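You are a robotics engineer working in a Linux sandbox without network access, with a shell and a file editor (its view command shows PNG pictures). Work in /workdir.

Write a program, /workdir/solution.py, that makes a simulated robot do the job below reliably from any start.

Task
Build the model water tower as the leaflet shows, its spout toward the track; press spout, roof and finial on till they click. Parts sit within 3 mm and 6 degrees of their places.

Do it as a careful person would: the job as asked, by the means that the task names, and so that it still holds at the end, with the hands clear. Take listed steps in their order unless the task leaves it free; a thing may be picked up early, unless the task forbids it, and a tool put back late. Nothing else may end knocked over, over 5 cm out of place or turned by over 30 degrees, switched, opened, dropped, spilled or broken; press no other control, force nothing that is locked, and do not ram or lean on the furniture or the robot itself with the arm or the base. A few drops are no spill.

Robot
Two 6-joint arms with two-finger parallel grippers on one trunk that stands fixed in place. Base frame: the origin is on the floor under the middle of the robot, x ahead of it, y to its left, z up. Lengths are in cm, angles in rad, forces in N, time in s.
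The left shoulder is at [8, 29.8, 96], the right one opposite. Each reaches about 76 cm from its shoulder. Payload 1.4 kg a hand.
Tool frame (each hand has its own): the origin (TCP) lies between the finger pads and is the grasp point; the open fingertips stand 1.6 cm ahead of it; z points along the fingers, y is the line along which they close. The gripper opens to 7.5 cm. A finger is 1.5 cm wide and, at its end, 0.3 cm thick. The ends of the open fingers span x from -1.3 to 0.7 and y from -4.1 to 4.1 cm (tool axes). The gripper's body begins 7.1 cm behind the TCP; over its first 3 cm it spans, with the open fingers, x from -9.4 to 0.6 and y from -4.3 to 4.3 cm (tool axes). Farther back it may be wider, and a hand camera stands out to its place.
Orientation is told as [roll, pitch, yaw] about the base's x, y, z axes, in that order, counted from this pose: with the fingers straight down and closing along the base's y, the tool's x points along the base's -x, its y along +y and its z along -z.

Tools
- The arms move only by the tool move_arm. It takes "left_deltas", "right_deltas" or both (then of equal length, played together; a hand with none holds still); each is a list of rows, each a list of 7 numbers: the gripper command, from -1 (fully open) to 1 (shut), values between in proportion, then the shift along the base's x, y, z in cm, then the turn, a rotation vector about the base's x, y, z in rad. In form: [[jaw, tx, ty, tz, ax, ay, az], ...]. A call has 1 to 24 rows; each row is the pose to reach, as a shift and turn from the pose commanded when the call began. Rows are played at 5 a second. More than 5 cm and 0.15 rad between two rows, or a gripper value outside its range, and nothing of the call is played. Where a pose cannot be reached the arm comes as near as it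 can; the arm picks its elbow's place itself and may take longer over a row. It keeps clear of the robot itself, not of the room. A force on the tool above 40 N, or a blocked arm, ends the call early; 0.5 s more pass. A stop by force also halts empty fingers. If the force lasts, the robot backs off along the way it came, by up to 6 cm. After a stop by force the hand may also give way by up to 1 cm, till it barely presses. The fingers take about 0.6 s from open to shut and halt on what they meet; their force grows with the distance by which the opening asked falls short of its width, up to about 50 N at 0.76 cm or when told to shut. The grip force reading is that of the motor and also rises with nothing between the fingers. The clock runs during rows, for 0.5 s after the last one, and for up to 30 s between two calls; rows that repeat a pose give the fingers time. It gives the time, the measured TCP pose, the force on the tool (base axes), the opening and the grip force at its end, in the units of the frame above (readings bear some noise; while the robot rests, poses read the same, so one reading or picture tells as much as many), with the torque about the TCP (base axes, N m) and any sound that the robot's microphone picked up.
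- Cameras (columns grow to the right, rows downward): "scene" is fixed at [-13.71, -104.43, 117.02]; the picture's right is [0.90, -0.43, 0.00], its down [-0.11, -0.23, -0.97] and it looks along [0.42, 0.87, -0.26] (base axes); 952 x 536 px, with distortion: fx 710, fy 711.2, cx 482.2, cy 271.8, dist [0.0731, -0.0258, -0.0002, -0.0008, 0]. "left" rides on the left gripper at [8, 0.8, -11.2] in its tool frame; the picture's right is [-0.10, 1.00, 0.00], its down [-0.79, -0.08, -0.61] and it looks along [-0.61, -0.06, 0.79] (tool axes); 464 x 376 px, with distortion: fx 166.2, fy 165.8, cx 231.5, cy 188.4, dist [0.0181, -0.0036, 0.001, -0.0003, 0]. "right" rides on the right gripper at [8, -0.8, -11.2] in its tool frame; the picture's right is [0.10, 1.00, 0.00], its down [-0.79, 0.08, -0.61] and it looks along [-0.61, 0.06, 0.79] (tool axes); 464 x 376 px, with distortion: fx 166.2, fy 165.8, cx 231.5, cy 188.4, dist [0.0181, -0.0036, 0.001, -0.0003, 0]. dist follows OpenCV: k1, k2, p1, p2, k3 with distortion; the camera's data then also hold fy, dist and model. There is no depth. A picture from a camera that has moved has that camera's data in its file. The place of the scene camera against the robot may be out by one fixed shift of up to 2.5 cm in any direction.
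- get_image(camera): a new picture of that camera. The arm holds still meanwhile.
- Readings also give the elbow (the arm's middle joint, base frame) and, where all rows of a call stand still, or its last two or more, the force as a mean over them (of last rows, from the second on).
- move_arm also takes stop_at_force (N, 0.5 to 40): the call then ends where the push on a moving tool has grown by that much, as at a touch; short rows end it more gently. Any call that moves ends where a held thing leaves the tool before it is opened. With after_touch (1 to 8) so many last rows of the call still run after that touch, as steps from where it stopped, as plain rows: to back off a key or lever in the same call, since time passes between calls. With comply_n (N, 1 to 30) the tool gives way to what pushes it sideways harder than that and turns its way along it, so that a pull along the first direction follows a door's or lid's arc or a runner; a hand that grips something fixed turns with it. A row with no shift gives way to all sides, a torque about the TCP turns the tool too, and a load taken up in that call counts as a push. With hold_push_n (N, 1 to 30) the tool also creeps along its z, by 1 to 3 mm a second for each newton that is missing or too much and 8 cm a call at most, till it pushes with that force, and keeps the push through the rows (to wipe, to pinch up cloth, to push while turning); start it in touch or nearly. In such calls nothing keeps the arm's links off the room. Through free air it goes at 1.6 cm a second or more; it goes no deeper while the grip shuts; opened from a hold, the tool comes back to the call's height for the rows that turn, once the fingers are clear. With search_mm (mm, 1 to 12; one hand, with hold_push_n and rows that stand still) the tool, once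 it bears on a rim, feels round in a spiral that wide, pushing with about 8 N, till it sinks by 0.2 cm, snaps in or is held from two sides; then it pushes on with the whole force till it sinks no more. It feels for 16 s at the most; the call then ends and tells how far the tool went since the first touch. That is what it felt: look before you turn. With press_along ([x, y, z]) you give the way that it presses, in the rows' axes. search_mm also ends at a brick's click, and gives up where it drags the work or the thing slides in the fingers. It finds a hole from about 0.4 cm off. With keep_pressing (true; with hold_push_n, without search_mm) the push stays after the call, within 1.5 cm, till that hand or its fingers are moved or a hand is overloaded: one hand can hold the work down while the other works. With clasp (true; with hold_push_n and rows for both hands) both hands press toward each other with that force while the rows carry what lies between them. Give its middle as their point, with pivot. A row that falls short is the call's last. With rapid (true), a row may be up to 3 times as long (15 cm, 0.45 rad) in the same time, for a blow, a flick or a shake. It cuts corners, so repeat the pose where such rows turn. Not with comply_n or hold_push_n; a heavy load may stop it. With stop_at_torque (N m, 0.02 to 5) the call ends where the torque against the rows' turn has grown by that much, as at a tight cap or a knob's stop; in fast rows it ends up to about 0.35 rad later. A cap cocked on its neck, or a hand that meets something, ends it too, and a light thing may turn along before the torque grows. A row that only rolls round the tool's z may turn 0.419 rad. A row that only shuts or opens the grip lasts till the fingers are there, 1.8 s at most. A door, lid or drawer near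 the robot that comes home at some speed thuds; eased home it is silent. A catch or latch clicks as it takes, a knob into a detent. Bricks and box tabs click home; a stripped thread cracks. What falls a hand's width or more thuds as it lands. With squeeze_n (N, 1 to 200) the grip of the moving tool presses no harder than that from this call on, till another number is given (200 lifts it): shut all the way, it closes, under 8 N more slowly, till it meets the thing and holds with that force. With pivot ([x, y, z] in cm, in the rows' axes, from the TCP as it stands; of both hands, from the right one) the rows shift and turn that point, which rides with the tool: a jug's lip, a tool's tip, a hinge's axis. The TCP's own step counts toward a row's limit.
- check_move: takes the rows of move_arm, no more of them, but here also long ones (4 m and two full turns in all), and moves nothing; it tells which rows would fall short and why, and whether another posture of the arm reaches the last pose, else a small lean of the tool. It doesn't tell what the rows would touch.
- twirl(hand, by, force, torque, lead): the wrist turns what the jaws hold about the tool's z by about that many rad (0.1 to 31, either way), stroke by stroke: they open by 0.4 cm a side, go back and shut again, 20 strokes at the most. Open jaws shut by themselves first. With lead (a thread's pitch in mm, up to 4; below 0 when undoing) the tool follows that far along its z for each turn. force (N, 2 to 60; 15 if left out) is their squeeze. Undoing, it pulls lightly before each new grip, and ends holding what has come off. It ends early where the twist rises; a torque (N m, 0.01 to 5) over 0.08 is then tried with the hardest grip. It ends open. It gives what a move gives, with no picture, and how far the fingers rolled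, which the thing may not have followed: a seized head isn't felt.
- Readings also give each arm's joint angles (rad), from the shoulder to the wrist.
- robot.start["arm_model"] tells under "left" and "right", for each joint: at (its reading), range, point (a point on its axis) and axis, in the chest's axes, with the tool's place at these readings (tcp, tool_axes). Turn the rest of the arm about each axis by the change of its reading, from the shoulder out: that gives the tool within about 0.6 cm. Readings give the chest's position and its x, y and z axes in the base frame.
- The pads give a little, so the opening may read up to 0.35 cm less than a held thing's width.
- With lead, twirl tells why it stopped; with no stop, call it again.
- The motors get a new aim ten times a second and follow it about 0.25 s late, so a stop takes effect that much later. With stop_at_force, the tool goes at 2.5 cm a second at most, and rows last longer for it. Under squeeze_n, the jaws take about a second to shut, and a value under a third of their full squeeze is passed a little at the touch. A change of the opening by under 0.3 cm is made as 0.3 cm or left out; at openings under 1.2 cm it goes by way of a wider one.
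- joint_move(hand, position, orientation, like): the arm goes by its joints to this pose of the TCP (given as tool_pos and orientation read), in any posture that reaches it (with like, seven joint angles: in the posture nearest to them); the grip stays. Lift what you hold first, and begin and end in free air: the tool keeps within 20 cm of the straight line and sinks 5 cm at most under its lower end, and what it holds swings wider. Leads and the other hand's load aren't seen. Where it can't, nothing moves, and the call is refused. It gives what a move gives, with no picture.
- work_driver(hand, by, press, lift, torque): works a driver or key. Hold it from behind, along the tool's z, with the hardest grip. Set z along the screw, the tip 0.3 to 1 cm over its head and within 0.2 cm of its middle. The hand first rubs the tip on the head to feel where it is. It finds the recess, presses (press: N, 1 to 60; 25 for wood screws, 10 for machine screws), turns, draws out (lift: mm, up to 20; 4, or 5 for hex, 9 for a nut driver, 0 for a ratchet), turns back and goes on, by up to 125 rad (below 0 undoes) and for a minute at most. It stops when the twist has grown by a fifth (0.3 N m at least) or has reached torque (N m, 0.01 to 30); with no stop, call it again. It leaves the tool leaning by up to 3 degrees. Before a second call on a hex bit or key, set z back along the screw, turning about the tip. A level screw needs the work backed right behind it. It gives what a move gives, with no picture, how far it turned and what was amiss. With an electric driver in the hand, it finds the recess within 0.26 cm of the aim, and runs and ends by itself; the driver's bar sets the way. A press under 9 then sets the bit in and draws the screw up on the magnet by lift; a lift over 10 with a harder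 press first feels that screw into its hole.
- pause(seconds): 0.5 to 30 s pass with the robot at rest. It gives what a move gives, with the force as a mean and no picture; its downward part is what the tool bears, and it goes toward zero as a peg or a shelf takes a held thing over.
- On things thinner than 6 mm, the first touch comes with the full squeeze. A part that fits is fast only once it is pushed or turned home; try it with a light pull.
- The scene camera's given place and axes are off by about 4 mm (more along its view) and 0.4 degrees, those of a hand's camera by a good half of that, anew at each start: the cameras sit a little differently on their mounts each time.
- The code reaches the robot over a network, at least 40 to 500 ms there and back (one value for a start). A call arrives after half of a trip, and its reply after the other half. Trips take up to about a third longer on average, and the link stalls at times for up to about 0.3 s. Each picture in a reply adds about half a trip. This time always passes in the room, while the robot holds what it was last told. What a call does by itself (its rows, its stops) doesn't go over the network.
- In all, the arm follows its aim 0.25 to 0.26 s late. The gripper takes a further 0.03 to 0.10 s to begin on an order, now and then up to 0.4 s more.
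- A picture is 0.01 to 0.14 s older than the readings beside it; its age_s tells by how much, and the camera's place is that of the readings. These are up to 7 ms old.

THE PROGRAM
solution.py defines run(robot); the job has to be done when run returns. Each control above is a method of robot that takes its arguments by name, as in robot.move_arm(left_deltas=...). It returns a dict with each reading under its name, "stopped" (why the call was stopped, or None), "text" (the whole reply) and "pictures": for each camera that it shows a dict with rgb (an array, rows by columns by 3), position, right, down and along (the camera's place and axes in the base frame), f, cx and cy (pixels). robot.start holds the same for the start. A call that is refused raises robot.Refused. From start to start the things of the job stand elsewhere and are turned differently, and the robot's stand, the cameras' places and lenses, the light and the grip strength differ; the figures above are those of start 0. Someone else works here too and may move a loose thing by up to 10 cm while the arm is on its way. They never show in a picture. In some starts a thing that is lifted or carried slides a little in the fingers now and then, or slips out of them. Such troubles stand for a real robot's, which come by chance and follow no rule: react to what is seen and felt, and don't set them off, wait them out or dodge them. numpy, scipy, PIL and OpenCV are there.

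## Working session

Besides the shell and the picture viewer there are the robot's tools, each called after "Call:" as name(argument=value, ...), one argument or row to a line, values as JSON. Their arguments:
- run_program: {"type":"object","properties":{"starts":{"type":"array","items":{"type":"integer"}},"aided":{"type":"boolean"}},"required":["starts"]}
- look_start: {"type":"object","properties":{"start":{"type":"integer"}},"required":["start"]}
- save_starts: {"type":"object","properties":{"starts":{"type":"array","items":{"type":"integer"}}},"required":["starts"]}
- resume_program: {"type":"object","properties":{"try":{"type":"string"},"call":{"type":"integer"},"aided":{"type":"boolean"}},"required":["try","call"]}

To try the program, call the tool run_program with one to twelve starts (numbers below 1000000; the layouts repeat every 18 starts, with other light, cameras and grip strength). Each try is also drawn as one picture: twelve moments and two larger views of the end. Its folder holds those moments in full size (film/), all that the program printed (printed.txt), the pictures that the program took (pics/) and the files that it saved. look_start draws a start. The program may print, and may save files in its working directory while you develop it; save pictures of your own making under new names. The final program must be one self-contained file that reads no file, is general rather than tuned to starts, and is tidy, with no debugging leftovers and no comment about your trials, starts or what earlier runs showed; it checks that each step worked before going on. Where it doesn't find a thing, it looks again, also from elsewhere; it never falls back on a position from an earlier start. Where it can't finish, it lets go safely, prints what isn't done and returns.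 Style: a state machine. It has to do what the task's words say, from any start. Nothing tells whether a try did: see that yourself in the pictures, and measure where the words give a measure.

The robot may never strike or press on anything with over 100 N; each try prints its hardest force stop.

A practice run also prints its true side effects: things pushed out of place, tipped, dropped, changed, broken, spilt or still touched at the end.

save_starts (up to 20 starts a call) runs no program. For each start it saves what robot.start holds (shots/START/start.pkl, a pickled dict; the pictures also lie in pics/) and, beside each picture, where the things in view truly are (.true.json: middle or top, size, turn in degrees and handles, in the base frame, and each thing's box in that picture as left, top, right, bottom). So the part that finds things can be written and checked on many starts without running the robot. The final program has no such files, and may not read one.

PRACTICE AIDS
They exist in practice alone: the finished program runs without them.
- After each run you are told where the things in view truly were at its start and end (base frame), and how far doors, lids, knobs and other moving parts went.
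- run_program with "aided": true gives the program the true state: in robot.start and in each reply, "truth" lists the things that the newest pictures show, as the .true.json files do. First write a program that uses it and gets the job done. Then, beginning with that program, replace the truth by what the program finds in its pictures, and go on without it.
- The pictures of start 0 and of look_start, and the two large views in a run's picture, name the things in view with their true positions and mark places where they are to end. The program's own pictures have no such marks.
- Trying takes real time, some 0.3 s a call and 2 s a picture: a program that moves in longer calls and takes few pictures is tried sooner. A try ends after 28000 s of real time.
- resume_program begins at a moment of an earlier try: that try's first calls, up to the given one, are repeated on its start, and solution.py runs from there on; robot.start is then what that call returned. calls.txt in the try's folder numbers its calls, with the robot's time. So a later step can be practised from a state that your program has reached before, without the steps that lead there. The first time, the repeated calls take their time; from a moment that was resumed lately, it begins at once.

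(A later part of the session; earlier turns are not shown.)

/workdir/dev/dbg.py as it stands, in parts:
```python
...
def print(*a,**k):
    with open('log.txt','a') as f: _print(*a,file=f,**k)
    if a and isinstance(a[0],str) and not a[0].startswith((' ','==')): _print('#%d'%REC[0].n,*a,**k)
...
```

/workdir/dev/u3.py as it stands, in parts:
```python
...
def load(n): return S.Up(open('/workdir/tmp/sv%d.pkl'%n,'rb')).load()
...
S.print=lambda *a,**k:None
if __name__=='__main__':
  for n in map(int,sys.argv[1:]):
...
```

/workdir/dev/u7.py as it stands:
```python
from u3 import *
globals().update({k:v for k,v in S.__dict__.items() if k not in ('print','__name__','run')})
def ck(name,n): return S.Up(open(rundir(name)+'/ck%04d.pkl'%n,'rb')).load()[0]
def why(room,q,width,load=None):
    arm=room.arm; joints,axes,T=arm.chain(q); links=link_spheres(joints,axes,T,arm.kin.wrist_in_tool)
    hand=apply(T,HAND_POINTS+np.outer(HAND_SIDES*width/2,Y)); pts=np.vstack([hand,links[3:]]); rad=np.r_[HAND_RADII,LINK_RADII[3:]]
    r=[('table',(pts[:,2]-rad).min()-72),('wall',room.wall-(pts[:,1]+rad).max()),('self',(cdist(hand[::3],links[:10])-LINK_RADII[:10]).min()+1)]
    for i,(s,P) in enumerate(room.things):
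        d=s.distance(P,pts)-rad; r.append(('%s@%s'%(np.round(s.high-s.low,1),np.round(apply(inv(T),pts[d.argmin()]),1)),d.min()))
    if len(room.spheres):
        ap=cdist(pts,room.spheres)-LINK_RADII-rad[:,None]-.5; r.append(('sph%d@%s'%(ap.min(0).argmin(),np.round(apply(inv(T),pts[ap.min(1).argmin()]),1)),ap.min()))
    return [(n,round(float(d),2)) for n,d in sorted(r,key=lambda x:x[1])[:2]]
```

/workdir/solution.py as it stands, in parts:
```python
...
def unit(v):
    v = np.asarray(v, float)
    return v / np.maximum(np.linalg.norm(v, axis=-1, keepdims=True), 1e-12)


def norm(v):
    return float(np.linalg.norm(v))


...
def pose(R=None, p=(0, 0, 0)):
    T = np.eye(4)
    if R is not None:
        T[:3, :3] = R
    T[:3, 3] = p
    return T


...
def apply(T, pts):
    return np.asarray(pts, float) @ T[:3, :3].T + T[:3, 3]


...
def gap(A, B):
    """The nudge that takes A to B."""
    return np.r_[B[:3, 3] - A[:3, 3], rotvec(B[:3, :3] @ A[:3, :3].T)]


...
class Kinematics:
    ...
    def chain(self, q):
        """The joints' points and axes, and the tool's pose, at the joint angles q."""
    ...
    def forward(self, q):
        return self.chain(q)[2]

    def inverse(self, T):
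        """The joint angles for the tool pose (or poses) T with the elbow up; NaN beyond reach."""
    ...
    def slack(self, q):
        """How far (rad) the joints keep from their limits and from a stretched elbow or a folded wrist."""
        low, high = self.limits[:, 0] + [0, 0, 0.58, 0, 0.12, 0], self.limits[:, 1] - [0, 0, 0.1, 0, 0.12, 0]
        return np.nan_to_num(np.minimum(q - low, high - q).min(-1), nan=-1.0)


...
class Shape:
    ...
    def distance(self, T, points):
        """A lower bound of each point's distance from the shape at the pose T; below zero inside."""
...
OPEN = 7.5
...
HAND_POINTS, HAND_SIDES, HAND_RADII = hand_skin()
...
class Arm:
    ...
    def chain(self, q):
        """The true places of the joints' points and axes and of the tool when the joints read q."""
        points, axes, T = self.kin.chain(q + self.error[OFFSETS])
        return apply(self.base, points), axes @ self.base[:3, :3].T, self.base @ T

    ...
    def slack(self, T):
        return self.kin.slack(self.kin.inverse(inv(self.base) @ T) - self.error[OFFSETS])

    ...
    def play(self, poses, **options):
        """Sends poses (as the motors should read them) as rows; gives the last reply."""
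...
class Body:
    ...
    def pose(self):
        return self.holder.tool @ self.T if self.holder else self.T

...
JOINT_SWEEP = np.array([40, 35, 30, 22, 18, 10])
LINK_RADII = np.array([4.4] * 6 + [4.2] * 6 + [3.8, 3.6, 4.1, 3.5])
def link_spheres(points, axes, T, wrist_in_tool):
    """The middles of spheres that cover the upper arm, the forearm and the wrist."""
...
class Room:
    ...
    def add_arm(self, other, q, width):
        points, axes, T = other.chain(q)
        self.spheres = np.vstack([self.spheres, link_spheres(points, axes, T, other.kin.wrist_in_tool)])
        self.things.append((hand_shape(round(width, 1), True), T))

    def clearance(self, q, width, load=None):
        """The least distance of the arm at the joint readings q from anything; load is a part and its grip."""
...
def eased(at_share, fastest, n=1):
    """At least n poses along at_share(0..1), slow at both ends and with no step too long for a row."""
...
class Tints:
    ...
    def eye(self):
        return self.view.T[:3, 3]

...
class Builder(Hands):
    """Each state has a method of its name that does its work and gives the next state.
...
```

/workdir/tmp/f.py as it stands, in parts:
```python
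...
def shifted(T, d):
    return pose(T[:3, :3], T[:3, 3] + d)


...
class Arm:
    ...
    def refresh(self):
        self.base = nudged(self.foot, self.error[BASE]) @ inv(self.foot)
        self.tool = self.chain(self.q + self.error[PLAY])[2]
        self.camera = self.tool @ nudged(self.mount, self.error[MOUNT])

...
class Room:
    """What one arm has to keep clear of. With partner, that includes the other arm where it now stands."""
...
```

```bash
cd /workdir/dev && export OMP_NUM_THREADS=1 && cat replay.py | head -40; cat > v1.py <<'E'
from u7 import *
for name,n in (('023_62',508),('023_62',514),('023_62',517),('023_60',604),('023_60',610),('023_60',784)):
    try: w=ck(name,n)
    except Exception as e: print(name,n,e); continue
    print(name,n)
    for a in w.arms:
        print('  ',a.name,a.read[:3,3].round(1),'q',a.q.round(2),'w',a.width,why(Room(w,a),a.q,a.width))
E
python v1.py
```

```text
"""Replays the looks of a run from a checkpoint with the present src.  from replay import *"""
import sys,os,glob,json,re,subprocess,types,builtins
import numpy as np, cv2
def module():
    out='/workdir/tmp/sol_%d.py'%os.getpid()
    subprocess.run(['python','/workdir/dev/build.py','out='+out],check=True)
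    m=types.ModuleType('solution'); src=open(out).read(); os.remove(out); sys.modules['solution']=m
    exec(compile(src,'sol','exec'),m.__dict__); m.print=builtins.print; m.World.look=m._look
    return m
S=module(); np.set_printoptions(precision=3,suppress=True,linewidth=200)
def rundir(name): return sorted(glob.glob('/workdir/runs/%s'%name.replace('_','_start')))[0]
IDX={}
def picture(d,n):
    if d not in IDX:
        fs=sorted((x for x in glob.glob(d+'/pics/*.json') if 'true' not in x and '/000_' not in x),key=lambda x:int(os.path.basename(x).split('_')[0]))
        ns=[int(l.split()[0]) for l in open(d+'/calls.txt') if 'get_image' in l]
        IDX[d]=dict(zip(ns[::-1],fs[::-1]))
    f=[IDX[d][n]]
    p=json.load(open(f[0])); p['rgb']=cv2.imread(f[0][:-4]+'png')[...,::-1].copy()
    return f[0].split('_')[-1][:-5],p
class Stub:
    def get_image(s,camera): return {'pictures':{camera:s.p[camera]}}
class Replay:
    def __init__(s,name,call):
        s.d=rundir(name); s.n=call
        s.w,s.state=S.Up(open(s.d+'/ck%04d.pkl'%call,'rb')).load()
        s.kind={int(l.split()[0]):l.split()[-1] for l in open(s.d+'/calls.txt')}
        s.stub=Stub(); s.stub.p={}
        for a in s.w.arms:
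            a.robot=s.stub
            if not hasattr(a,'rested'): a.rested=a.q
            if not hasattr(a,'lens'):
                p=json.load(open(s.d+'/pics/000_%s.json'%a.name)); p['rgb']=np.zeros((376,464,3)); a.lens=S.View(p)
    def goto(s,group):
        arms=[]
        for n in group:
            name,p=picture(s.d,n); arm=s.w.arms[name=='right']; s.stub.p[name]=p; arms.append(arm)
            q=arm.q; arm.reads(S.View(p).T@S.inv(arm.mount))
            if S.norm(q-arm.q)>1e-3: s.w.moved(arm)
        return arms
023_62 508
   left [44.   1.8 91.7] q [ 1.    0.9   1.31  0.99  2.68 -1.34] w 1.16 [('[5.9 5.9 3.5]@[-1.5 -0.6  0.4]', 1.41), ('[1.2 4.2 3.1]@[-9.3 -0.9 -4.6]', 2.06)]
   right [ 39.  -16.7  96.9] q [0.01 0.51 1.49 1.37 0.92 0.96] w 7.5 [('sph12@[ 0.6 -3.8  1.5]', 4.97), ('[19.3  8.8 21.5]@[0.6 3.8 1.5]', 5.41)]
023_62 514
   left [42.4  0.7 96.1] q [ 1.04  0.87  1.18  1.24  2.67 -1.25] w 1.16 [('[19.3 13.9 21.5]@[ 0.7  4.4 -4.7]', 1.94), ('sph5@[  2.    1.7 -19.9]', 3.1)]
   right [50.3 -2.3 87.8] q [0.25 1.22 0.73 1.18 0.6  1.06] w 7.5 [('[19.3  8.8 21.5]@[  9.9  -1.6 -10.6]', 1.81), ('[5.9 5.9 3.5]@[ 0.6 -3.8  1.5]', 1.92)]
023_62 517
   left [42.4  0.7 96.2] q [ 1.04  0.87  1.18  1.24  2.67 -1.25] w 1.16 [('[19.3 13.9 21.5]@[ 0.7  4.4 -4.7]', 1.99), ('sph5@[  2.    1.7 -19.9]', 3.14)]
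   right [50.3 -2.4 87.8] q [0.25 1.22 0.73 1.18 0.6  1.06] w 7.5 [('[19.3  8.8 21.5]@[  9.9  -1.6 -10.6]', 1.86), ('[5.9 5.9 3.5]@[ 0.6 -3.8  1.5]', 2.05)]
023_60 604
   left [42.7 20.2 91.1] q [ 0.61  0.61  1.57  1.04  2.31 -0.59] w 2.88 [('[1.3 1.3 2.4]@[-9.3  1.7 -4.6]', 0.85), ('[5.9 5.9 3.5]@[-9.3  1.7 -4.6]', 2.03)]
   right [48.5 -0.2 96.8] q [ 0.38  0.63  1.29  0.87  0.54 -1.89] w 7.48 [('sph11@[-9.3 -4.  -4.6]', 4.74), ('[19.3  9.3 21.5]@[-9.3  4.  -4.6]', 5.34)]
023_60 610
   left [42.8 19.8 98.9] q [ 0.59  0.55  1.29  1.34  2.25 -0.48] w 2.88 [('[19.3 13.9 21.5]@[ -4.4   0.  -16.6]', 4.83), ('self', 6.28)]
   right [48.5 -0.1 96.8] q [ 0.38  0.63  1.29  0.87  0.54 -1.89] w 7.48 [('sph12@[-9.4 -4.4 -4.7]', 5.79), ('[19.3  9.3 21.5]@[-7.6 -5.6 -3.9]', 5.8)]
023_60 784
   left [32.1 33.4 90.7] q [-0.14  0.22  1.88  1.1   1.64  0.34] w 7.45 [('self', 7.28), ('[38.5 84.  11.5]@[0.6 3.7 1.5]', 11.41)]
   right [ 29.6 -30.8  99.9] q [-0.02 -0.03  1.77  1.34  1.59 -0.04] w 7.48 [('self', 5.77), ('[38.5 84.  11.5]@[0.6 3.7 1.5]', 16.15)]
```

```bash
cd /workdir && python dev/build.py final out=tmp/base.py && cat > tmp/exp.py <<'E'

def run(robot):
    w = Builder(robot); L, R = w.arms
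    def go(arm, q):
        a, b = arm.q, np.array(q)
        rows = 1 + int(np.abs(b - a).max() / 0.14)
        r = arm.play(eased(lambda s: arm.kin.forward(a + (b - a) * s), 4.0, rows))
        print('GO', arm.name, gap(arm.read, arm.sent).round(2)); print(r['text'][:600])
    def chk(arm, qs):
        rows = [[-1] + gap(arm.sent, arm.kin.forward(np.array(q))).tolist() for q in qs]
        r = robot.check_move(**{arm.name + '_deltas': rows})
        print('CHK', arm.name, {k: v for k, v in r.items() if k not in ('pictures',)})
    go(L, [1., 0.9, 1.31, 0.99, 2.68, -1.34])
    q0 = R.q
    q1 = np.array([0.01, 0.51, 1.49, 1.37, 0.92, 0.96])
    chk(R, [q0 + (q1 - q0) * s for s in np.linspace(0.2, 1.5, 14)])
    go(R, q1)
    chk(R, [q1 + np.array([d, 0, 0, 0, 0, 0]) for d in np.arange(1, 20) * 0.02])
    go(R, q1 + [0.15, 0, 0, 0, 0, 0])
E
cat tmp/base.py tmp/exp.py > solution.py
```

```text
(no output)
```

Call:
run_program(
  starts=[0],
  aided=true,
)

```text
start 0: the program ran to its end; ended at 12 s after 6 calls; force stops 0; side effects: none; picture: runs/024_start0/film.png
truly, at the start (base frame, cm): water tower footing middle [56.7, 13.3, 73.0], turned -81.0 degrees; frost casing middle [36.3, -27.0, 73.0], turned -117.0 degrees; trestle bent middle [42.5, -8.5, 76.6], turned -90.0 degrees; trestle bent middle [52.5, -8.5, 76.6], turned -90.0 degrees; tank platform middle [42.0, 38.1, 74.2], turned -98.0 degrees; water tank middle [51.0, 43.3, 75.1], turned -146.0 degrees; tower ladder middle [52.5, -18.5, 79.2], turned -90.0 degrees; water spout middle [53.1, 29.2, 73.2], turned -66.0 degrees; tank roof middle [37.9, 26.2, 74.3], turned 69.0 degrees; roof finial middle [51.3, 37.0, 73.2], turned 170.0 degrees; tank parts rack middle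 [47.5, 36.6, 72.8], turned -84.0 degrees; trestle parts rack middle [47.5, -13.0, 72.8], turned -90.0 degrees
truly, at the end (base frame, cm): water tower footing middle [56.7, 13.3, 73.0], turned -81.0 degrees; frost casing middle [36.3, -27.0, 73.0], turned -117.0 degrees; trestle bent middle [42.5, -8.5, 76.6], turned -90.0 degrees; trestle bent middle [52.5, -8.5, 76.6], turned -90.0 degrees; tank platform middle [42.0, 38.1, 74.2], turned -98.0 degrees; water tank middle [51.0, 43.3, 75.1], turned -146.0 degrees; tower ladder middle [52.5, -18.5, 79.2], turned -90.0 degrees; water spout middle [53.1, 29.2, 73.2], turned -66.0 degrees; tank roof middle [37.9, 26.2, 74.3], turned 69.0 degrees; roof finial middle [51.3, 37.0, 73.2], turned 170.0 degrees; trestle parts rack middle [47.5, -13.0, 72.8], turned -90.0 degrees; water tower leaflet middle [79.4, 8.5, 85.3], turned -96.0 degrees; tank parts rack middle [47.5, 36.6, 72.8], turned -84.0 degrees
d 0.017 rad; no clear posture reaches the last pose from here)', 'truth': [{'name': 'water tower footing', 'centre': [56.7, 13.3, 73.0], 'size': [15.0, 16.0, 2.0], 'yaw': -81.0, 'tilt': 0, 'foot_top_z': [72.0, 74.0]}, {'name': 'frost casing', 'centre': [36.3, -27.0, 73.0], 'size': [2.0, 2.0, 6.9], 'yaw': -117.0, 'tilt': 90, 'foot_top_z': [72.0, 74.0]}, {'name': 'trestle bent', 'centre': [42.5, -8.5, 76.6], 'size': [5.2, 0.8, 7.6], 'yaw': -90.0, 'tilt': 0, 'foot_top_z': [72.8, 80.4]}, {'name': 'trestle bent', 'centre': [52.5, -8.5, 76.6], 'size': [5.2, 0.8, 7.6], 'yaw': -90.0, 'tilt': 0, 'foot_top_z': [72.8, 80.4]}, {'name': 'tank platform', 'centre': [42.0, 38.1, 74.2], 'size': [5.8, 7.7, 1.7], 'yaw': -98.0, 'tilt': 12, 'foot_top_z': [72.6, 75.8]}, {'name': 'water tank', 'centre': [51.0, 43.3, 75.1], 'size': [5.6, 5.5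, 5.0], 'yaw': -146.0, 'tilt': 0, 'foot_top_z': [72.6, 77.6]}, {'name': 'tower ladder', 'centre': [52.5, -18.5, 79.2], 'size': [2.0, 0.8, 12.8], 'yaw': -90.0, 'tilt': 0, 'foot_top_z': [72.8, 85.6]}, {'name': 'water spout', 'centre': [53.1, 29.2, 73.2], 'size': [1.2, 4.2, 3.3], 'yaw': -66.0, 'tilt': 90, 'foot_top_z': [72.6, 73.8]}, {'name': 'tank roof', 'centre': [37.9, 26.2, 74.3], 'size': [5.9, 5.9, 3.5], 'yaw': 69.0, 'tilt': 0, 'foot_top_z': [72.6, 76.1]}, {'name': 'roof finial', 'centre': [51.3, 37.0, 73.2], 'size': [1.3, 1.3, 2.3], 'yaw': 170.0, 'tilt': 90, 'foot_top_z': [72.6, 73.9]}, {'name': 'trestle parts rack', 'centre': [47.5, -13.0, 72.8], 'size': [19.0, 22.0, 1.6], 'yaw': -90.0, 'tilt': 0, 'foot_top_z': [72.0, 73.6]}, {'name': 'water tower leaflet', 'centre': [79.4, 8.5, 85.3], 'size': [42.0, 19.3, 26.5], 'yaw': -96.0, 'tilt': 0, 'foot_top_z': [72.0, 98.5]}, {'name': 'tank parts rack', 'centre': [47.5, 36.6, 72.8], 'size': [19.0, 22.0, 1.6], 'yaw': -84.0, 'tilt': 0, 'foot_top_z': [72.0, 73.6]}]}
GO right [-2.27  4.75  0.04  0.    0.01  0.14]
time_s: 11.6
left_tool_pos: [43.99, 1.82, 91.72]
left_orientation: [0.325, 1.079, -2.176]
left_force: [-0.8, 0.9, 0.8]
left_wrist_torque: [-0.01, 0.05, 0.01]
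left_grip_width: 7.51
left_grasp_force: 0.0
left_joint angles: [1.002, 0.901, 0.0, 1.307, 0.998, 2.676, -1.332]
left_elbow: [18.2, 10.9, 112.4]
right_tool_pos: [38.81, -16.71, 96.88]
right_orientation: [0.199, 0.654, -0.948]
right_force: [-3.9, -0.6, -1.3]
right_wrist_torque: [-0.05, 0.0, -0.03]
right_grip_width: 7.51
right_grasp_force: 0.1
right_joint angles: [0.012, 0.51, 0.0, 1.491, 1.37, 0.923, 0.951]
right_elbow: [20.89, -29.8, 119.1
```

```bash
cd /workdir && sed -e "s/'truth'.*//" runs/024_start0/printed.txt | cut -c1-3000 | grep -v '^left_\|^right_\|^chest'
```

```text
GO left [ 0.06 -0.01 -0.    0.   -0.   -0.  ]
time_s: 6.8
CHK right {'stopped': None, 'text': 'right hand would fall short: row 10, 11, 12, 13, 14 (row 10: the arm would meet the other arm; short by 2.4 cm and 0.14 rad; no clear posture reaches the last pose from here)', 'right hand would fall short': 'row 10, 11, 12, 13, 14 (row 10: the arm would meet the other arm; short by 2.4 cm and 0.14 rad; no clear posture reaches the last pose from here)', 
GO right [-0.02  0.2   0.08  0.    0.   -0.  ]
time_s: 10.4
CHK right {'stopped': None, 'text': 'right hand would fall short: row 1, 2, 3, 4, 5, 6, 7, 8, 9, 10, 11, 12, 13, 14, 15, 16, 17, 18, 19 (row 1: the arm would meet the other arm; short by 0.6 cm and 0.017 rad; no clear posture reaches the last pose from here)', 'right hand would fall short': 'row 1, 2, 3, 4, 5, 6, 7, 8, 9, 10, 11, 12, 13, 14, 15, 16, 17, 18, 19 (row 1: the arm would meet the other arm; short by 0.6 cm and 0.017 rad; no clear posture reaches the last pose from here)', 
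GO right [-2.27  4.75  0.04  0.    0.01  0.14]
time_s: 11.6
```

```bash
cd /workdir && cat > tmp/exp.py <<'E'

import re, pickle, time
def run(robot):
    w = Builder(robot); L, R = w.arms; rng = np.random.default_rng(5)
    def rand(arm):
        while True:
            Rm = Rotation.random(random_state=rng).as_matrix()
            if Rm[2, 2] > 0.1: continue
            T = pose(Rm, rng.uniform([30, -12, 90], [58, 12, 104]) + [0, 6 * arm.side, 0])
            q = arm.joints(T, 0.08)
            if q is not None and arm.kin.forward(q)[2,3] > 80 and abs(q[5]) < 1.9 and Room(w, arm, partner=False).clearance(q, OPEN) > 3: return q
    def apart(ql, qr):
        room = Room(w, R, partner=False); room.things = []; room.floor = -100; room.wall = 1000; room.add_arm(L, ql, OPEN)
        joints, axes, T = R.chain(qr); links = link_spheres(joints, axes, T, R.kin.wrist_in_tool)
        hand = apply(T, HAND_POINTS + np.outer(HAND_SIDES * OPEN / 2, Y)); pts, rad = np.vstack([hand, links]), np.r_[HAND_RADII, LINK_RADII]
        return min((cdist(pts, room.spheres) - LINK_RADII - rad[:, None]).min(), (room.things[0][0].distance(room.things[0][1], pts) - rad).min())
    out = []; t0 = time.time()
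    while len(out) < 900 and time.time() - t0 < 500:
        ql, qr = rand(L), rand(R)
        d = apart(ql, qr)
        if not 7 < d < 11: continue
        # a way in joint space along which the arms near each other
        dl, dr = rng.normal(size=6) / JOINT_SWEEP, rng.normal(size=6) / JOINT_SWEEP
        g = np.array([apart(ql, qr + 0.3 * e / JOINT_SWEEP) - d for e in np.eye(6)]) / 0.3
        step = -unit(g + 0.15 * rng.normal(size=6)) / JOINT_SWEEP * 0.5 / max(norm(g), 0.5)
        qs = [(L.q + (ql - L.q) * s, R.q + (qr - R.q) * s) for s in (0.4, 0.75)] + [(ql, qr + step * i) for i in range(22)]
        if min(R.kin.slack(q) for _, q in qs) < 0: continue
        rows = {a.name + '_deltas': [[-1] + gap(a.sent, a.kin.forward(q[k])).tolist() for q in qs] for k, a in enumerate(w.arms)}
        try: r = robot.check_move(**rows)
        except Exception as e: print('refused', e); continue
        out.append((qs, r['text']))
    pickle.dump((out, [(a.kin.__dict__) for a in w.arms]), open('probe.pkl', 'wb'))
    print(len(out)); [print(t[:300]) for _, t in out[:12]]
E
cat tmp/base.py tmp/exp.py > solution.py
```

```text
(no output)
```

Call:
run_program(
  starts=[0],
  aided=true,
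)

```text
start 0: the program ran to its end; ended at 247 s after 858 calls; force stops 0; side effects: none; picture: runs/025_start0/film.png
truly, at the start (base frame, cm): water tower footing middle [56.7, 13.3, 73.0], turned -81.0 degrees; frost casing middle [36.3, -27.0, 73.0], turned -117.0 degrees; trestle bent middle [42.5, -8.5, 76.6], turned -90.0 degrees; trestle bent middle [52.5, -8.5, 76.6], turned -90.0 degrees; tank platform middle [42.0, 38.1, 74.2], turned -98.0 degrees; water tank middle [51.0, 43.3, 75.1], turned -146.0 degrees; tower ladder middle [52.5, -18.5, 79.2], turned -90.0 degrees; water spout middle [53.1, 29.2, 73.2], turned -66.0 degrees; tank roof middle [37.9, 26.2, 74.3], turned 69.0 degrees; roof finial middle [51.3, 37.0, 73.2], turned 170.0 degrees; tank parts rack middle [47.5, 36.6, 72.8], turned -84.0 degrees; trestle parts rack middle [47.5, -13.0, 72.8], turned -90.0 degrees
truly, at the end (base frame, cm): water tower footing middle [56.7, 13.3, 73.0], turned -81.0 degrees; frost casing middle [36.3, -27.0, 73.0], turned -117.0 degrees; trestle bent middle [42.5, -8.5, 76.6], turned -90.0 degrees; trestle bent middle [52.5, -8.5, 76.6], turned -90.0 degrees; tank platform middle [42.0, 38.1, 74.2], turned -98.0 degrees; water tank middle [51.0, 43.3, 75.1], turned -146.0 degrees; tower ladder middle [52.5, -18.5, 79.2], turned -90.0 degrees; water spout middle [53.1, 29.2, 73.2], turned -66.0 degrees; tank roof middle [37.9, 26.2, 74.3], turned 69.0 degrees; roof finial middle [51.3, 37.0, 73.2], turned 170.0 degrees; tank parts rack middle [47.5, 36.6, 72.8], turned -84.0 degrees; trestle parts rack middle [47.5, -13.0, 72.8], turned -90.0 degrees
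858
every row is in reach
every row is in reach
every row is in reach
every row is in reach
every row is in reach
every row is in reach
every row is in reach
every row is in reach
every row is in reach
every row is in reach
right hand would fall short: row 17, 18, 19, 20, 21, 22, 23, 24 (row 17: the arm would meet the other arm; short by 0.4 cm and 0.017 rad; another posture of the arm reaches the last pose)
every row is in reach
```

```bash
cd /workdir/dev && export OMP_NUM_THREADS=1 && cat > v2.py <<'E'
from u7 import *
import pickle,collections
out,kins=pickle.load(open('/workdir/runs/025_start0/probe.pkl','rb'))
w=ck('023_62',0); L,R=w.arms
for a,k in zip(w.arms,kins): a.kin.__dict__.update(k); a.error[:]=0; a.refresh()
def apart(ql,qr):
    room=Room(w,R,partner=False); room.things=[]; room.add_arm(L,ql,OPEN)
    joints,axes,T=R.chain(qr); links=link_spheres(joints,axes,T,R.kin.wrist_in_tool)
    hand=apply(T,HAND_POINTS+np.outer(HAND_SIDES*OPEN/2,Y)); pts,rad=np.vstack([hand,links]),np.r_[HAND_RADII,LINK_RADII]
    return min((cdist(pts,room.spheres)-LINK_RADII-rad[:,None]).min(),(room.things[0][0].distance(room.things[0][1],pts)-rad).min())
if __name__=='__main__':
  print(collections.Counter(re.sub(r'[\d., ]+',' ',t)[:150] for _,t in out).most_common(12))
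  for qs,t in out[:60]:
    m=re.search(r'row (\d+):',t); i=int(m.group(1))-1 if m else 23
    print(i,'%.1f %.1f  vs home %.1f'%(apart(*qs[i]),min(apart(*q) for q in qs[:i+1]),apart(L.q,qs[i][1])),t[:20])
E
python v2.py
```

```text
[('every row is in reach', 824), ('right hand would fall short: row (row : the arm would meet the other arm; short by cm and rad; another posture of the arm reaches the last pose)', 24), ("left hand would fall short: row (row : the arm can't take that pose from this posture; short by cm and rad; another posture of the arm reaches the las", 2), ('right hand would fall short: row (row : joint at its end ( is at the shoulder); short by cm and rad; another posture of the arm reaches the last pose)', 2), ('left hand would fall short: row (row : joint at its end ( is at the shoulder); short by cm and rad; another posture of the arm reaches the last pose)', 2), ("right hand would fall short: row (row : the arm would meet the robot's body; short by cm and rad; no clear posture reaches the last pose from here; it", 2), ("right hand would fall short: row (row : the arm can't take that pose from this posture; short by cm and rad; another posture of the arm reaches the la", 1), ("right hand would fall short: row (row : the arm would meet the robot's body; short by cm and rad; no clear posture reaches the last pose from here)", 1)]
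23 4.5 4.5  vs home 5.9 every row is in reac
23 5.6 5.5  vs home 1.7 every row is in reac
23 6.4 6.4  vs home -0.2 every row is in reac
23 5.8 5.5  vs home 10.2 every row is in reac
23 6.6 6.6  vs home 0.9 every row is in reac
23 10.2 8.9  vs home 3.6 every row is in reac
23 -0.4 -0.4  vs home -0.8 every row is in reac
23 6.0 5.3  vs home 15.1 every row is in reac
23 2.2 2.2  vs home 2.3 every row is in reac
23 8.3 5.9  vs home 3.2 every row is in reac
16 2.8 2.8  vs home 9.0 right hand would fal
23 2.5 2.5  vs home 3.0 every row is in reac
23 7.4 5.3  vs home 6.8 every row is in reac
23 8.1 4.1  vs home 3.4 every row is in reac
23 5.9 5.9  vs home 5.2 every row is in reac
23 6.5 5.9  vs home 2.7 every row is in reac
23 1.6 1.6  vs home -0.2 every row is in reac
23 5.4 5.4  vs home -1.0 every row is in reac
23 2.3 2.3  vs home -0.8 every row is in reac
23 3.9 3.9  vs home 0.3 every row is in reac
23 5.0 5.0  vs home -2.8 every row is in reac
23 5.9 5.8  vs home 0.7 every row is in reac
23 3.5 3.5  vs home 4.7 every row is in reac
23 1.6 1.6  vs home 5.8 every row is in reac
23 3.3 3.3  vs home -1.8 every row is in reac
21 -0.8 -0.8  vs home -2.5 right hand would fal
23 3.7 3.7  vs home 2.4 every row is in reac
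23 4.3 4.3  vs home -1.9 every row is in reac
23 5.5 5.5  vs home 2.0 every row is in reac
23 1.7 1.7  vs home 2.5 every row is in reac
23 5.6 5.3  vs home 4.3 every row is in reac
23 8.2 6.6  vs home 0.3 every row is in reac
23 4.9 4.9  vs home 4.0 every row is in reac
23 2.2 1.7  vs home 1.1 every row is in reac
23 1.6 1.6  vs home -0.9 every row is in reac
23 2.9 2.8  vs home 9.5 every row is in reac
20 2.3 1.9  vs home 2.5 right hand would fal
21 4.9 4.9  vs home 2.1 right hand would fal
23 5.8 5.8  vs home 4.1 every row is in reac
23 -0.3 -0.3  vs home -0.8 every row is in reac
23 3.3 2.8  vs home -0.4 every row is in reac
23 4.3 4.3  vs home 7.3 every row is in reac
23 6.9 4.4  vs home -2.4 every row is in reac
23 4.7 4.7  vs home 5.7 every row is in reac
23 0.8 0.8  vs home -0.9 every row is in reac
23 0.2 0.2  vs home 0.2 every row is in reac
23 0.2 0.2  vs home 1.8 every row is in reac
23 5.7 5.6  vs home 5.8 every row is in reac
23 5.5 5.5  vs home 8.9 every row is in reac
23 1.1 1.1  vs home -0.7 every row is in reac
23 1.6 1.6  vs home 4.8 every row is in reac
23 5.6 5.6  vs home 2.6 every row is in reac
23 5.7 5.7  vs home 2.6 every row is in reac
23 6.0 5.3  vs home -0.2 every row is in reac
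23 1.6 1.6  vs home -0.8 every row is in reac
23 5.0 5.0  vs home 3.5 every row is in reac
23 5.8 5.7  vs home 5.1 every row is in reac
23 0.9 0.9  vs home 3.0 every row is in reac
23 2.5 2.5  vs home -0.1 every row is in reac
23 1.6 1.6  vs home -0.0 every row is in reac
```

```bash
cd /workdir/dev && export OMP_NUM_THREADS=1 && cat > v3.py <<'E'
from v2 import *
def marks(arm,q):
    p,a,T=arm.chain(q); wr=apply(T,arm.kin.wrist_in_tool)
    return dict(sh=p[1],el=p[2],pi=p[3],y4=p[4],r5=p[5],wr=wr,tcp=T[:3,3],ax=apply(T,np.array([-4.4,0,0])),cam=apply(T,np.array([8,0,-11.2])))
def seg(a,b,c,d):
    return cdist(np.linspace(a,b,25),np.linspace(c,d,25)).min()
SEG=[('sh','el'),('el','pi'),('pi','wr'),('wr','tcp'),('wr','ax'),('cam','cam')]
def feats(ql,qr):
    A,B=marks(L,ql),marks(R,qr)
    return np.array([[seg(A[s[0]],A[s[1]],B[t[0]],B[t[1]]) for t in SEG] for s in SEG])
if __name__=='__main__':
  print(L.kin.wrist_in_tool,{k:v.round(1) for k,v in marks(L,L.q).items()})
  ok=[];bad=[]
  for qs,t in out:
    m=re.search(r'row (\d+): the arm would meet the other',t)
    if m:
        i=int(m.group(1))-1; bad.append(feats(*qs[i])); ok+=[feats(*q) for q in qs[max(i-1,0):i]]
        F=bad[-1]; print(i,'%.1f'%apart(*qs[i]),[('%s%s-%s%s'%(*SEG[k//6],*SEG[k%6]),round(float(F.ravel()[k]),1)) for k in np.argsort(F.ravel())[:5]])
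    elif 'every' in t: ok+=[feats(*q) for q in qs[11::4]]
  ok=np.array(ok); print(SEG); print(ok.min(0).round(1))
  for name,n in (('023_62',508),('023_62',514),('023_60',604),('023_60',610)):
    v=ck(name,n); F=feats(v.arms[0].q,v.arms[1].q); print(name,n,[('%s%s-%s%s'%(*SEG[k//6],*SEG[k%6]),round(float(F.ravel()[k]),1)) for k in np.argsort(F.ravel())[:5]])
E
python v3.py
```

```text
[ -4.401  -0.004 -16.626] {'sh': array([ 7.7, 28.9, 96. ]), 'el': array([ 15. ,  24.2, 120.9]), 'pi': array([ 36.1,  10.5, 118.3]), 'y4': array([ 39.5,   8.4, 110.9]), 'r5': array([ 36.2,  10.5, 107.3]), 'wr': array([ 36.1,  10.5, 110.9]), 'tcp': array([31.8, 10.4, 94.2]), 'ax': array([36.2, 10.4, 94.2]), 'cam': array([ 23.8,  10.5, 105.4])}
16 2.8 [('piwr-wrax', 9.5), ('elpi-wrax', 9.9), ('wrtcp-wrax', 10.5), ('wrax-wrax', 10.5), ('piwr-wrtcp', 13.4)]
21 -0.8 [('wrax-wrax', 12.4), ('wrax-wrtcp', 12.4), ('wrax-piwr', 12.4), ('wrtcp-wrtcp', 13.0), ('wrtcp-wrax', 13.0)]
20 2.3 [('piwr-wrtcp', 12.5), ('piwr-piwr', 12.5), ('piwr-wrax', 12.5), ('wrax-wrax', 12.5), ('wrtcp-piwr', 12.5)]
21 4.9 [('wrax-wrtcp', 12.0), ('piwr-wrtcp', 12.2), ('wrtcp-wrtcp', 12.2), ('wrax-wrax', 14.1), ('wrtcp-wrax', 14.5)]
21 4.4 [('wrax-camcam', 11.1), ('piwr-camcam', 11.2), ('wrtcp-camcam', 11.2), ('elpi-camcam', 15.2), ('wrax-wrtcp', 16.0)]
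23 0.5 [('wrax-wrax', 12.1), ('wrtcp-wrax', 12.7), ('wrax-wrtcp', 12.8), ('wrax-piwr', 12.9), ('wrtcp-wrtcp', 13.5)]
21 4.6 [('piwr-wrtcp', 10.4), ('wrtcp-wrtcp', 10.4), ('wrax-wrtcp', 10.4), ('wrtcp-wrax', 12.6), ('piwr-wrax', 12.6)]
20 1.7 [('shel-wrax', 15.2), ('shel-wrtcp', 15.2), ('shel-piwr', 15.2), ('elpi-wrax', 15.5), ('elpi-piwr', 15.6)]
11 3.3 [('wrax-wrtcp', 14.0), ('wrax-camcam', 14.2), ('wrtcp-wrtcp', 16.1), ('wrtcp-camcam', 16.4), ('piwr-elpi', 18.2)]
18 -0.7 [('wrax-wrtcp', 10.7), ('wrax-wrax', 11.1), ('wrtcp-wrtcp', 12.7), ('wrtcp-wrax', 13.3), ('piwr-wrax', 15.4)]
21 4.4 [('wrax-wrax', 9.4), ('wrtcp-wrax', 10.5), ('piwr-wrax', 10.9), ('wrax-wrtcp', 12.1), ('wrtcp-wrtcp', 13.8)]
20 1.5 [('wrax-wrax', 12.5), ('wrtcp-wrax', 13.5), ('wrax-wrtcp', 13.6), ('piwr-wrax', 13.8), ('wrtcp-wrtcp', 15.1)]
20 -0.3 [('wrax-elpi', 15.4), ('wrax-piwr', 15.4), ('piwr-elpi', 15.8), ('piwr-piwr', 15.8), ('wrtcp-piwr', 15.8)]
23 -0.2 [('wrax-piwr', 9.3), ('wrax-wrtcp', 9.3), ('wrax-wrax', 9.3), ('wrtcp-wrtcp', 9.8), ('wrtcp-wrax', 9.8)]
16 1.8 [('piwr-wrtcp', 12.3), ('piwr-piwr', 12.3), ('wrax-wrax', 12.3), ('wrax-piwr', 12.3), ('wrtcp-piwr', 12.3)]
15 3.7 [('wrax-wrax', 16.2), ('piwr-wrax', 17.1), ('wrtcp-wrax', 17.1), ('elpi-wrax', 17.6), ('piwr-piwr', 17.7)]
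22 0.7 [('piwr-wrtcp', 7.8), ('wrtcp-wrtcp', 8.1), ('wrax-wrtcp', 8.1), ('elpi-wrtcp', 9.4), ('piwr-wrax', 9.8)]
23 0.5 [('wrax-wrax', 13.1), ('wrax-wrtcp', 14.1), ('wrax-piwr', 14.2), ('wrtcp-wrtcp', 15.1), ('wrtcp-wrax', 15.1)]
10 3.9 [('wrax-wrax', 13.9), ('wrax-wrtcp', 14.0), ('wrax-piwr', 14.0), ('wrax-elpi', 15.5), ('piwr-elpi', 16.2)]
20 -0.9 [('piwr-piwr', 9.3), ('elpi-piwr', 9.3), ('elpi-elpi', 9.4), ('piwr-elpi', 9.4), ('elpi-wrtcp', 10.8)]
17 1.2 [('piwr-wrtcp', 9.2), ('elpi-wrax', 9.2), ('elpi-wrtcp', 9.2), ('piwr-piwr', 9.2), ('elpi-piwr', 9.2)]
22 1.4 [('piwr-elpi', 12.8), ('piwr-piwr', 12.8), ('elpi-elpi', 13.1), ('elpi-piwr', 13.1), ('wrax-piwr', 13.1)]
21 0.4 [('wrax-wrax', 6.1), ('piwr-wrax', 6.2), ('wrtcp-wrax', 6.2), ('wrax-wrtcp', 6.4), ('wrtcp-wrtcp', 6.9)]
12 4.4 [('wrax-camcam', 10.9), ('piwr-camcam', 11.1), ('wrtcp-camcam', 11.1), ('wrax-wrtcp', 15.1), ('elpi-camcam', 15.3)]
[('sh', 'el'), ('el', 'pi'), ('pi', 'wr'), ('wr', 'tcp'), ('wr', 'ax'), ('cam', 'cam')]
[[38.9 18.  15.4 15.4 15.4  9.7]
 [19.   9.8  9.7  8.7  6.   7.8]
 [18.8  9.8  9.7  6.   5.6  7.8]
 [19.1 11.5  9.2  3.5  3.5  4.1]
 [19.1 10.4  8.1  3.2  3.1  3.4]
 [19.  13.3 11.3  4.3  5.6  8.6]]
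023_62 508 [('piwr-wrtcp', 11.7), ('wrtcp-wrtcp', 11.9), ('wrax-wrtcp', 11.9), ('elpi-wrtcp', 12.8), ('elpi-camcam', 14.1)]
023_62 514 [('wrax-wrtcp', 10.2), ('wrtcp-camcam', 11.0), ('wrtcp-wrtcp', 11.8), ('wrax-camcam', 12.3), ('elpi-elpi', 13.4)]
023_60 604 [('wrtcp-wrax', 9.1), ('wrax-wrax', 9.1), ('piwr-wrax', 9.1), ('elpi-wrax', 12.4), ('wrax-wrtcp', 12.6)]
023_60 610 [('wrax-wrax', 11.9), ('wrtcp-wrax', 13.2), ('piwr-wrax', 13.6), ('wrax-wrtcp', 15.1), ('wrtcp-wrtcp', 17.0)]
```

```bash
cd /workdir/dev && export OMP_NUM_THREADS=1 && cat > v4.py <<'E'
from v2 import *
import time
rng=np.random.default_rng(int(sys.argv[1]))
def rand(arm):
    while True:
        Rm=Rotation.random(200,random_state=rng).as_matrix(); Rm=Rm[Rm[:,2,2]<0.1]
        T=np.tile(np.eye(4),(len(Rm),1,1)); T[:,:3,:3]=Rm; T[:,:3,3]=rng.uniform([30,-12,84],[58,12,102],(len(Rm),3))+[0,5*arm.side,0]
        q=arm.kin.inverse(T); q=q[(arm.kin.slack(q)>0.1)&(abs(q[:,5])<1.9)&(q[:,2]<1.8)]
        if len(q): return q[0]
res=[]; t0=time.time()
while time.time()-t0<200:
    ql,qr=rand(L),rand(R); d=apart(ql,qr)
    if not 6.5<d<12: continue
    qs=[]; noise=rng.normal(size=6)
    for i in range(22):
        if i%6==0:
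            d=apart(ql,qr); g=np.array([apart(ql,qr+0.3*e/JOINT_SWEEP)-d for e in np.eye(6)])/0.3
            if d>0 or not i: step=-unit(g+0.15*noise)/JOINT_SWEEP*0.6/max(norm(g),0.5)
        qs.append((ql,qr)); qr=qr+step
    if min(R.kin.slack(q) for _,q in qs)<0: continue
    res.append(qs)
pickle.dump(res,open('/workdir/tmp/samples%s.pkl'%sys.argv[1],'wb')); print(len(res))
E
(python v4.py 1 & python v4.py 2; wait); cd ..; cat > tmp/exp.py <<'E'

import re, pickle, time
def run(robot):
    w = Builder(robot); L, R = w.arms; out = []
    for qs in sum((pickle.load(open('/workdir/tmp/samples%d.pkl' % i, 'rb')) for i in (1, 2)), [])[:1800]:
        ql, qr = qs[0]
        qs = [(L.q + (ql - L.q) * s, R.q + (qr - R.q) * s) for s in (0.4, 0.75)] + qs
        rows = {a.name + '_deltas': [[-1] + gap(a.sent, a.kin.forward(q[k])).tolist() for q in qs] for k, a in enumerate(w.arms)}
        try: r = robot.check_move(**rows)
        except Exception as e: print('refused', e); continue
        out.append((qs, r['text']))
    pickle.dump((out, [(a.kin.__dict__) for a in w.arms]), open('probe.pkl', 'wb'))
    print(len(out))
E
cat tmp/base.py tmp/exp.py > solution.py
```

```text
8849
8878
```

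Call:
run_program(
  starts=[0],
  aided=true,
)

```text
start 0: the program ran to its end; ended at 481 s after 1800 calls; force stops 0; side effects: none; picture: runs/026_start0/film.png
truly, at the start (base frame, cm): water tower footing middle [56.7, 13.3, 73.0], turned -81.0 degrees; frost casing middle [36.3, -27.0, 73.0], turned -117.0 degrees; trestle bent middle [42.5, -8.5, 76.6], turned -90.0 degrees; trestle bent middle [52.5, -8.5, 76.6], turned -90.0 degrees; tank platform middle [42.0, 38.1, 74.2], turned -98.0 degrees; water tank middle [51.0, 43.3, 75.1], turned -146.0 degrees; tower ladder middle [52.5, -18.5, 79.2], turned -90.0 degrees; water spout middle [53.1, 29.2, 73.2], turned -66.0 degrees; tank roof middle [37.9, 26.2, 74.3], turned 69.0 degrees; roof finial middle [51.3, 37.0, 73.2], turned 170.0 degrees; tank parts rack middle [47.5, 36.6, 72.8], turned -84.0 degrees; trestle parts rack middle [47.5, -13.0, 72.8], turned -90.0 degrees
truly, at the end (base frame, cm): water tower footing middle [56.7, 13.3, 73.0], turned -81.0 degrees; frost casing middle [36.3, -27.0, 73.0], turned -117.0 degrees; trestle bent middle [42.5, -8.5, 76.6], turned -90.0 degrees; trestle bent middle [52.5, -8.5, 76.6], turned -90.0 degrees; tank platform middle [42.0, 38.1, 74.2], turned -98.0 degrees; water tank middle [51.0, 43.3, 75.1], turned -146.0 degrees; tower ladder middle [52.5, -18.5, 79.2], turned -90.0 degrees; water spout middle [53.1, 29.2, 73.2], turned -66.0 degrees; tank roof middle [37.9, 26.2, 74.3], turned 69.0 degrees; roof finial middle [51.3, 37.0, 73.2], turned 170.0 degrees; tank parts rack middle [47.5, 36.6, 72.8], turned -84.0 degrees; trestle parts rack middle [47.5, -13.0, 72.8], turned -90.0 degrees
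1800
```

```bash
cd /workdir/dev && export OMP_NUM_THREADS=1 && sed -i 's/025_start0/026_start0/' v2.py && cat > v5.py <<'E'
from v2 import *
import torch
E
python -c "import torch" 2>&1 | tail -1; cat > v5.py <<'E'
from v2 import *
print(collections.Counter(re.sub(r'[\d., ]+',' ',t)[:110] for _,t in out).most_common(6))
def frames(arm,q):
    p,a,T=arm.chain(q); wr=apply(T,arm.kin.wrist_in_tool)
    def fr(o,x,y): x=unit(x); z=unit(np.cross(x,y)); return pose(np.column_stack([x,np.cross(z,x),z]),o)
    return np.array([fr(p[1],p[2]-p[1],a[1]),fr(p[2],p[3]-p[2],a[1]),fr(p[3],wr-p[3],a[1]),fr(wr,T[:3,2],wr-p[3]),T])
D=[];ds=[]
for qs,t in out:
    m=re.search(r'^right hand would fall short: row \d+.*?row (\d+): the arm would meet the other',t)
    if m and int(m.group(1))>3:
        i=int(m.group(1))-1; D.append((qs[i-1],qs[i])); ds.append(apart(*qs[i-1]))
    elif 'every' in t:
        a=[apart(*q) for q in qs[11::3]]; D.append((qs[11+3*int(np.argmin(a))],None)); 
print(len(ds),len(D),np.percentile(ds,[0,10,25,50,75,90,97,100]).round(1))
okd=[apart(*a) for a,b in D if b is None]; print(np.percentile(okd,[0,10,25,50,75,90,97,100]).round(1))
F=[(frames(L,q[0]),frames(R,q[1]),y) for a,b in D for q,y in ((a,0),(b,1)) if q is not None]
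pickle.dump(F,open('/workdir/tmp/frames.pkl','wb'))
# where do they meet?
c=collections.defaultdict(list)
names=['up']*6+['fore']*6+['wrist','mid','w5','m4']
for a,b in D:
    if b is None: continue
    P=[]
    for arm,q in zip(w.arms,a):
        j,ax,T=arm.chain(q); hp=HAND_POINTS+np.outer(HAND_SIDES*OPEN/2,Y)
        P.append((np.vstack([apply(T,hp),link_spheres(j,ax,T,arm.kin.wrist_in_tool)]),np.r_[HAND_RADII,LINK_RADII]))
    lab=['cam' if p[0]>2 else 'tip' if p[2]>-3 else 'palm' if p[2]>-8.3 else 'barrel' for p in hp]+names
    M=cdist(P[0][0],P[1][0])-P[0][1][:,None]-P[1][1]; i,k=np.unravel_index(M.argmin(),M.shape)
    c[tuple(sorted((lab[i],lab[k])))].append(M.min())
for k,v in sorted(c.items(),key=lambda kv:-len(kv[1])): print(k,len(v),np.percentile(v,[0,25,50,75,100]).round(1))
E
python v5.py
```

```text
ModuleNotFoundError: No module named 'torch'
[('every row is in reach', 1657), ('right hand would fall short: row (row : the arm would meet the other arm; short by cm and rad; another posture', 136), ('right hand would fall short: row (row : the arm would meet the other arm; short by cm and rad; no clear postur', 2), ('right hand would fall short: row (row : the arm is stretched; short by cm and rad; another posture of the arm ', 1), ("left hand would fall short: row (row : the arm would meet the robot's body; short by cm and rad; no clear post", 1), ("right hand would fall short: row (row : the arm would meet the robot's body; short by cm and rad; another post", 1)]
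138 1795 [-2.1 -0.9 -0.1  1.3  2.8  4.4  5.1  6.5]
[-2.1 -0.5  0.8  2.6  5.4  5.6  5.9  9.6]
('palm', 'tip') 18 [-0.4  0.3  1.7  4.   4.9]
('fore', 'palm') 17 [-0.3  0.2  3.3  4.2  5.6]
('palm', 'palm') 17 [-0.5  0.4  1.8  2.6  7.2]
('up', 'w5') 15 [-0.5  0.1  0.4  1.5  2.8]
('palm', 'w5') 10 [-1.7 -0.6  0.1  0.8  5.1]
('palm', 'wrist') 8 [-1.8  0.6  2.2  4.7  6.2]
('fore', 'fore') 7 [-0.7  1.4  3.3  4.6  8.2]
('cam', 'fore') 7 [-1.5 -1.  -0.9 -0.7  0.1]
('cam', 'wrist') 6 [-1.3  1.8  4.2  4.5  4.8]
('fore', 'tip') 5 [0.9 1.  1.2 1.6 1.9]
('barrel', 'palm') 4 [-0.7 -0.6  0.   1.4  3.6]
('fore', 'up') 3 [1.  1.6 2.3 4.2 6.2]
('tip', 'wrist') 3 [-0.   0.8  1.6  3.8  6.1]
('mid', 'palm') 3 [0.2 2.5 4.7 4.9 5. ]
('fore', 'w5') 3 [1.2 1.5 1.7 2.1 2.5]
('barrel', 'tip') 2 [-0.4  0.   0.4  0.8  1.3]
('cam', 'palm') 2 [-0.2  0.7  1.7  2.6  3.5]
('cam', 'mid') 1 [4.3 4.3 4.3 4.3 4.3]
('tip', 'w5') 1 [1.1 1.1 1.1 1.1 1.1]
('w5', 'wrist') 1 [4.2 4.2 4.2 4.2 4.2]
('barrel', 'fore') 1 [6.4 6.4 6.4 6.4 6.4]
('m4', 'palm') 1 [-2. -2. -2. -2. -2.]
('barrel', 'w5') 1 [-0.6 -0.6 -0.6 -0.6 -0.6]
('palm', 'up') 1 [1.8 1.8 1.8 1.8 1.8]
('fore', 'm4') 1 [3.2 3.2 3.2 3.2 3.2]
```

```bash
cd /workdir/dev && export OMP_NUM_THREADS=1 && python - <<'E'
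s=open('v5.py').read()
s=s.replace("D=[];ds=[]","H=np.array([0.101,0.283,1.562,1.293,1.573,0.099])\nout=[([(H,q[1]) for q in qs],t) for qs,t in out]\nD=[];ds=[]")
open('v5.py','w').write(s)
E
python v5.py
```

```text
[('every row is in reach', 1657), ('right hand would fall short: row (row : the arm would meet the other arm; short by cm and rad; another posture', 136), ('right hand would fall short: row (row : the arm would meet the other arm; short by cm and rad; no clear postur', 2), ('right hand would fall short: row (row : the arm is stretched; short by cm and rad; another posture of the arm ', 1), ("left hand would fall short: row (row : the arm would meet the robot's body; short by cm and rad; no clear post", 1), ("right hand would fall short: row (row : the arm would meet the robot's body; short by cm and rad; another post", 1)]
138 1795 [-0.4  3.8  9.6 14.8 19.7 22.8 25.  26.9]
[-1.9  8.5 12.4 16.7 20.9 24.5 27.7 35.2]
('palm', 'palm') 52 [ 2.2 10.7 16.7 19.5 25.6]
('palm', 'tip') 44 [ 1.4 13.5 18.9 21.9 27.3]
('palm', 'w5') 26 [ 5.5 10.4 13.1 15.9 24.2]
('cam', 'palm') 7 [ 1.7 14.5 18.4 21.  22.6]
('up', 'w5') 6 [0.7 1.3 2.5 4.4 6.1]
('cam', 'w5') 2 [1.5 2.6 3.8 4.9 6. ]
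('w5', 'w5') 1 [13.2 13.2 13.2 13.2 13.2]
```

```bash
cd /workdir/dev && export OMP_NUM_THREADS=1 && cat > v4.py <<'E'
from v2 import *
import time
rng=np.random.default_rng(int(sys.argv[1]))
def rand(arm):
    while True:
        Rm=Rotation.random(200,random_state=rng).as_matrix(); Rm=Rm[Rm[:,2,2]<0.1]
        T=np.tile(np.eye(4),(len(Rm),1,1)); T[:,:3,:3]=Rm; T[:,:3,3]=rng.uniform([30,-12,84],[58,12,102],(len(Rm),3))+[0,5*arm.side,0]
        q=arm.kin.inverse(T); q=q[(arm.kin.slack(q)>0.1)&(abs(q[:,5])<1.9)&(q[:,2]<1.8)]
        if len(q): return q[0]
hp=(HAND_POINTS+np.outer(HAND_SIDES*OPEN/2,Y))[::3]; rad=np.r_[HAND_RADII[::3],LINK_RADII]
def pts(arm,q):
    j,ax,T=arm.chain(q); return np.vstack([apply(T,hp),link_spheres(j,ax,T,arm.kin.wrist_in_tool)])
res=[]; t0=time.time()
while time.time()-t0<60 and len(res)<900:
    ql,qr=rand(L),rand(R); A,B=pts(L,ql),pts(R,qr); M=cdist(A,B)-rad-rad[:,None]; d=M.min()
    if not 2<d<12: continue
    i,k=np.unravel_index(M.argmin(),M.shape); u=unit(A[i]-B[k]); T=R.kin.forward(qr)
    qs=[(ql,R.kin.inverse(shifted(T,u*(d-8.5+0.6*s)))) for s in range(22)]
    if min(R.kin.slack(q) for _,q in qs)<0: continue
    res.append(qs)
pickle.dump(res,open('/workdir/tmp/samples%s.pkl'%sys.argv[1],'wb')); print(len(res))
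E
(python v4.py 1 & python v4.py 2; wait)
```

```text
900
900
```

Call:
run_program(
  starts=[0],
  aided=true,
)

```text
start 0: the program ran to its end; ended at 481 s after 1800 calls; force stops 0; side effects: none; picture: runs/027_start0/film.png
truly, at the start (base frame, cm): water tower footing middle [56.7, 13.3, 73.0], turned -81.0 degrees; frost casing middle [36.3, -27.0, 73.0], turned -117.0 degrees; trestle bent middle [42.5, -8.5, 76.6], turned -90.0 degrees; trestle bent middle [52.5, -8.5, 76.6], turned -90.0 degrees; tank platform middle [42.0, 38.1, 74.2], turned -98.0 degrees; water tank middle [51.0, 43.3, 75.1], turned -146.0 degrees; tower ladder middle [52.5, -18.5, 79.2], turned -90.0 degrees; water spout middle [53.1, 29.2, 73.2], turned -66.0 degrees; tank roof middle [37.9, 26.2, 74.3], turned 69.0 degrees; roof finial middle [51.3, 37.0, 73.2], turned 170.0 degrees; tank parts rack middle [47.5, 36.6, 72.8], turned -84.0 degrees; trestle parts rack middle [47.5, -13.0, 72.8], turned -90.0 degrees
truly, at the end (base frame, cm): water tower footing middle [56.7, 13.3, 73.0], turned -81.0 degrees; frost casing middle [36.3, -27.0, 73.0], turned -117.0 degrees; trestle bent middle [42.5, -8.5, 76.6], turned -90.0 degrees; trestle bent middle [52.5, -8.5, 76.6], turned -90.0 degrees; tank platform middle [42.0, 38.1, 74.2], turned -98.0 degrees; water tank middle [51.0, 43.3, 75.1], turned -146.0 degrees; tower ladder middle [52.5, -18.5, 79.2], turned -90.0 degrees; water spout middle [53.1, 29.2, 73.2], turned -66.0 degrees; tank roof middle [37.9, 26.2, 74.3], turned 69.0 degrees; roof finial middle [51.3, 37.0, 73.2], turned 170.0 degrees; tank parts rack middle [47.5, 36.6, 72.8], turned -84.0 degrees; trestle parts rack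 middle [47.5, -13.0, 72.8], turned -90.0 degrees
1800
```

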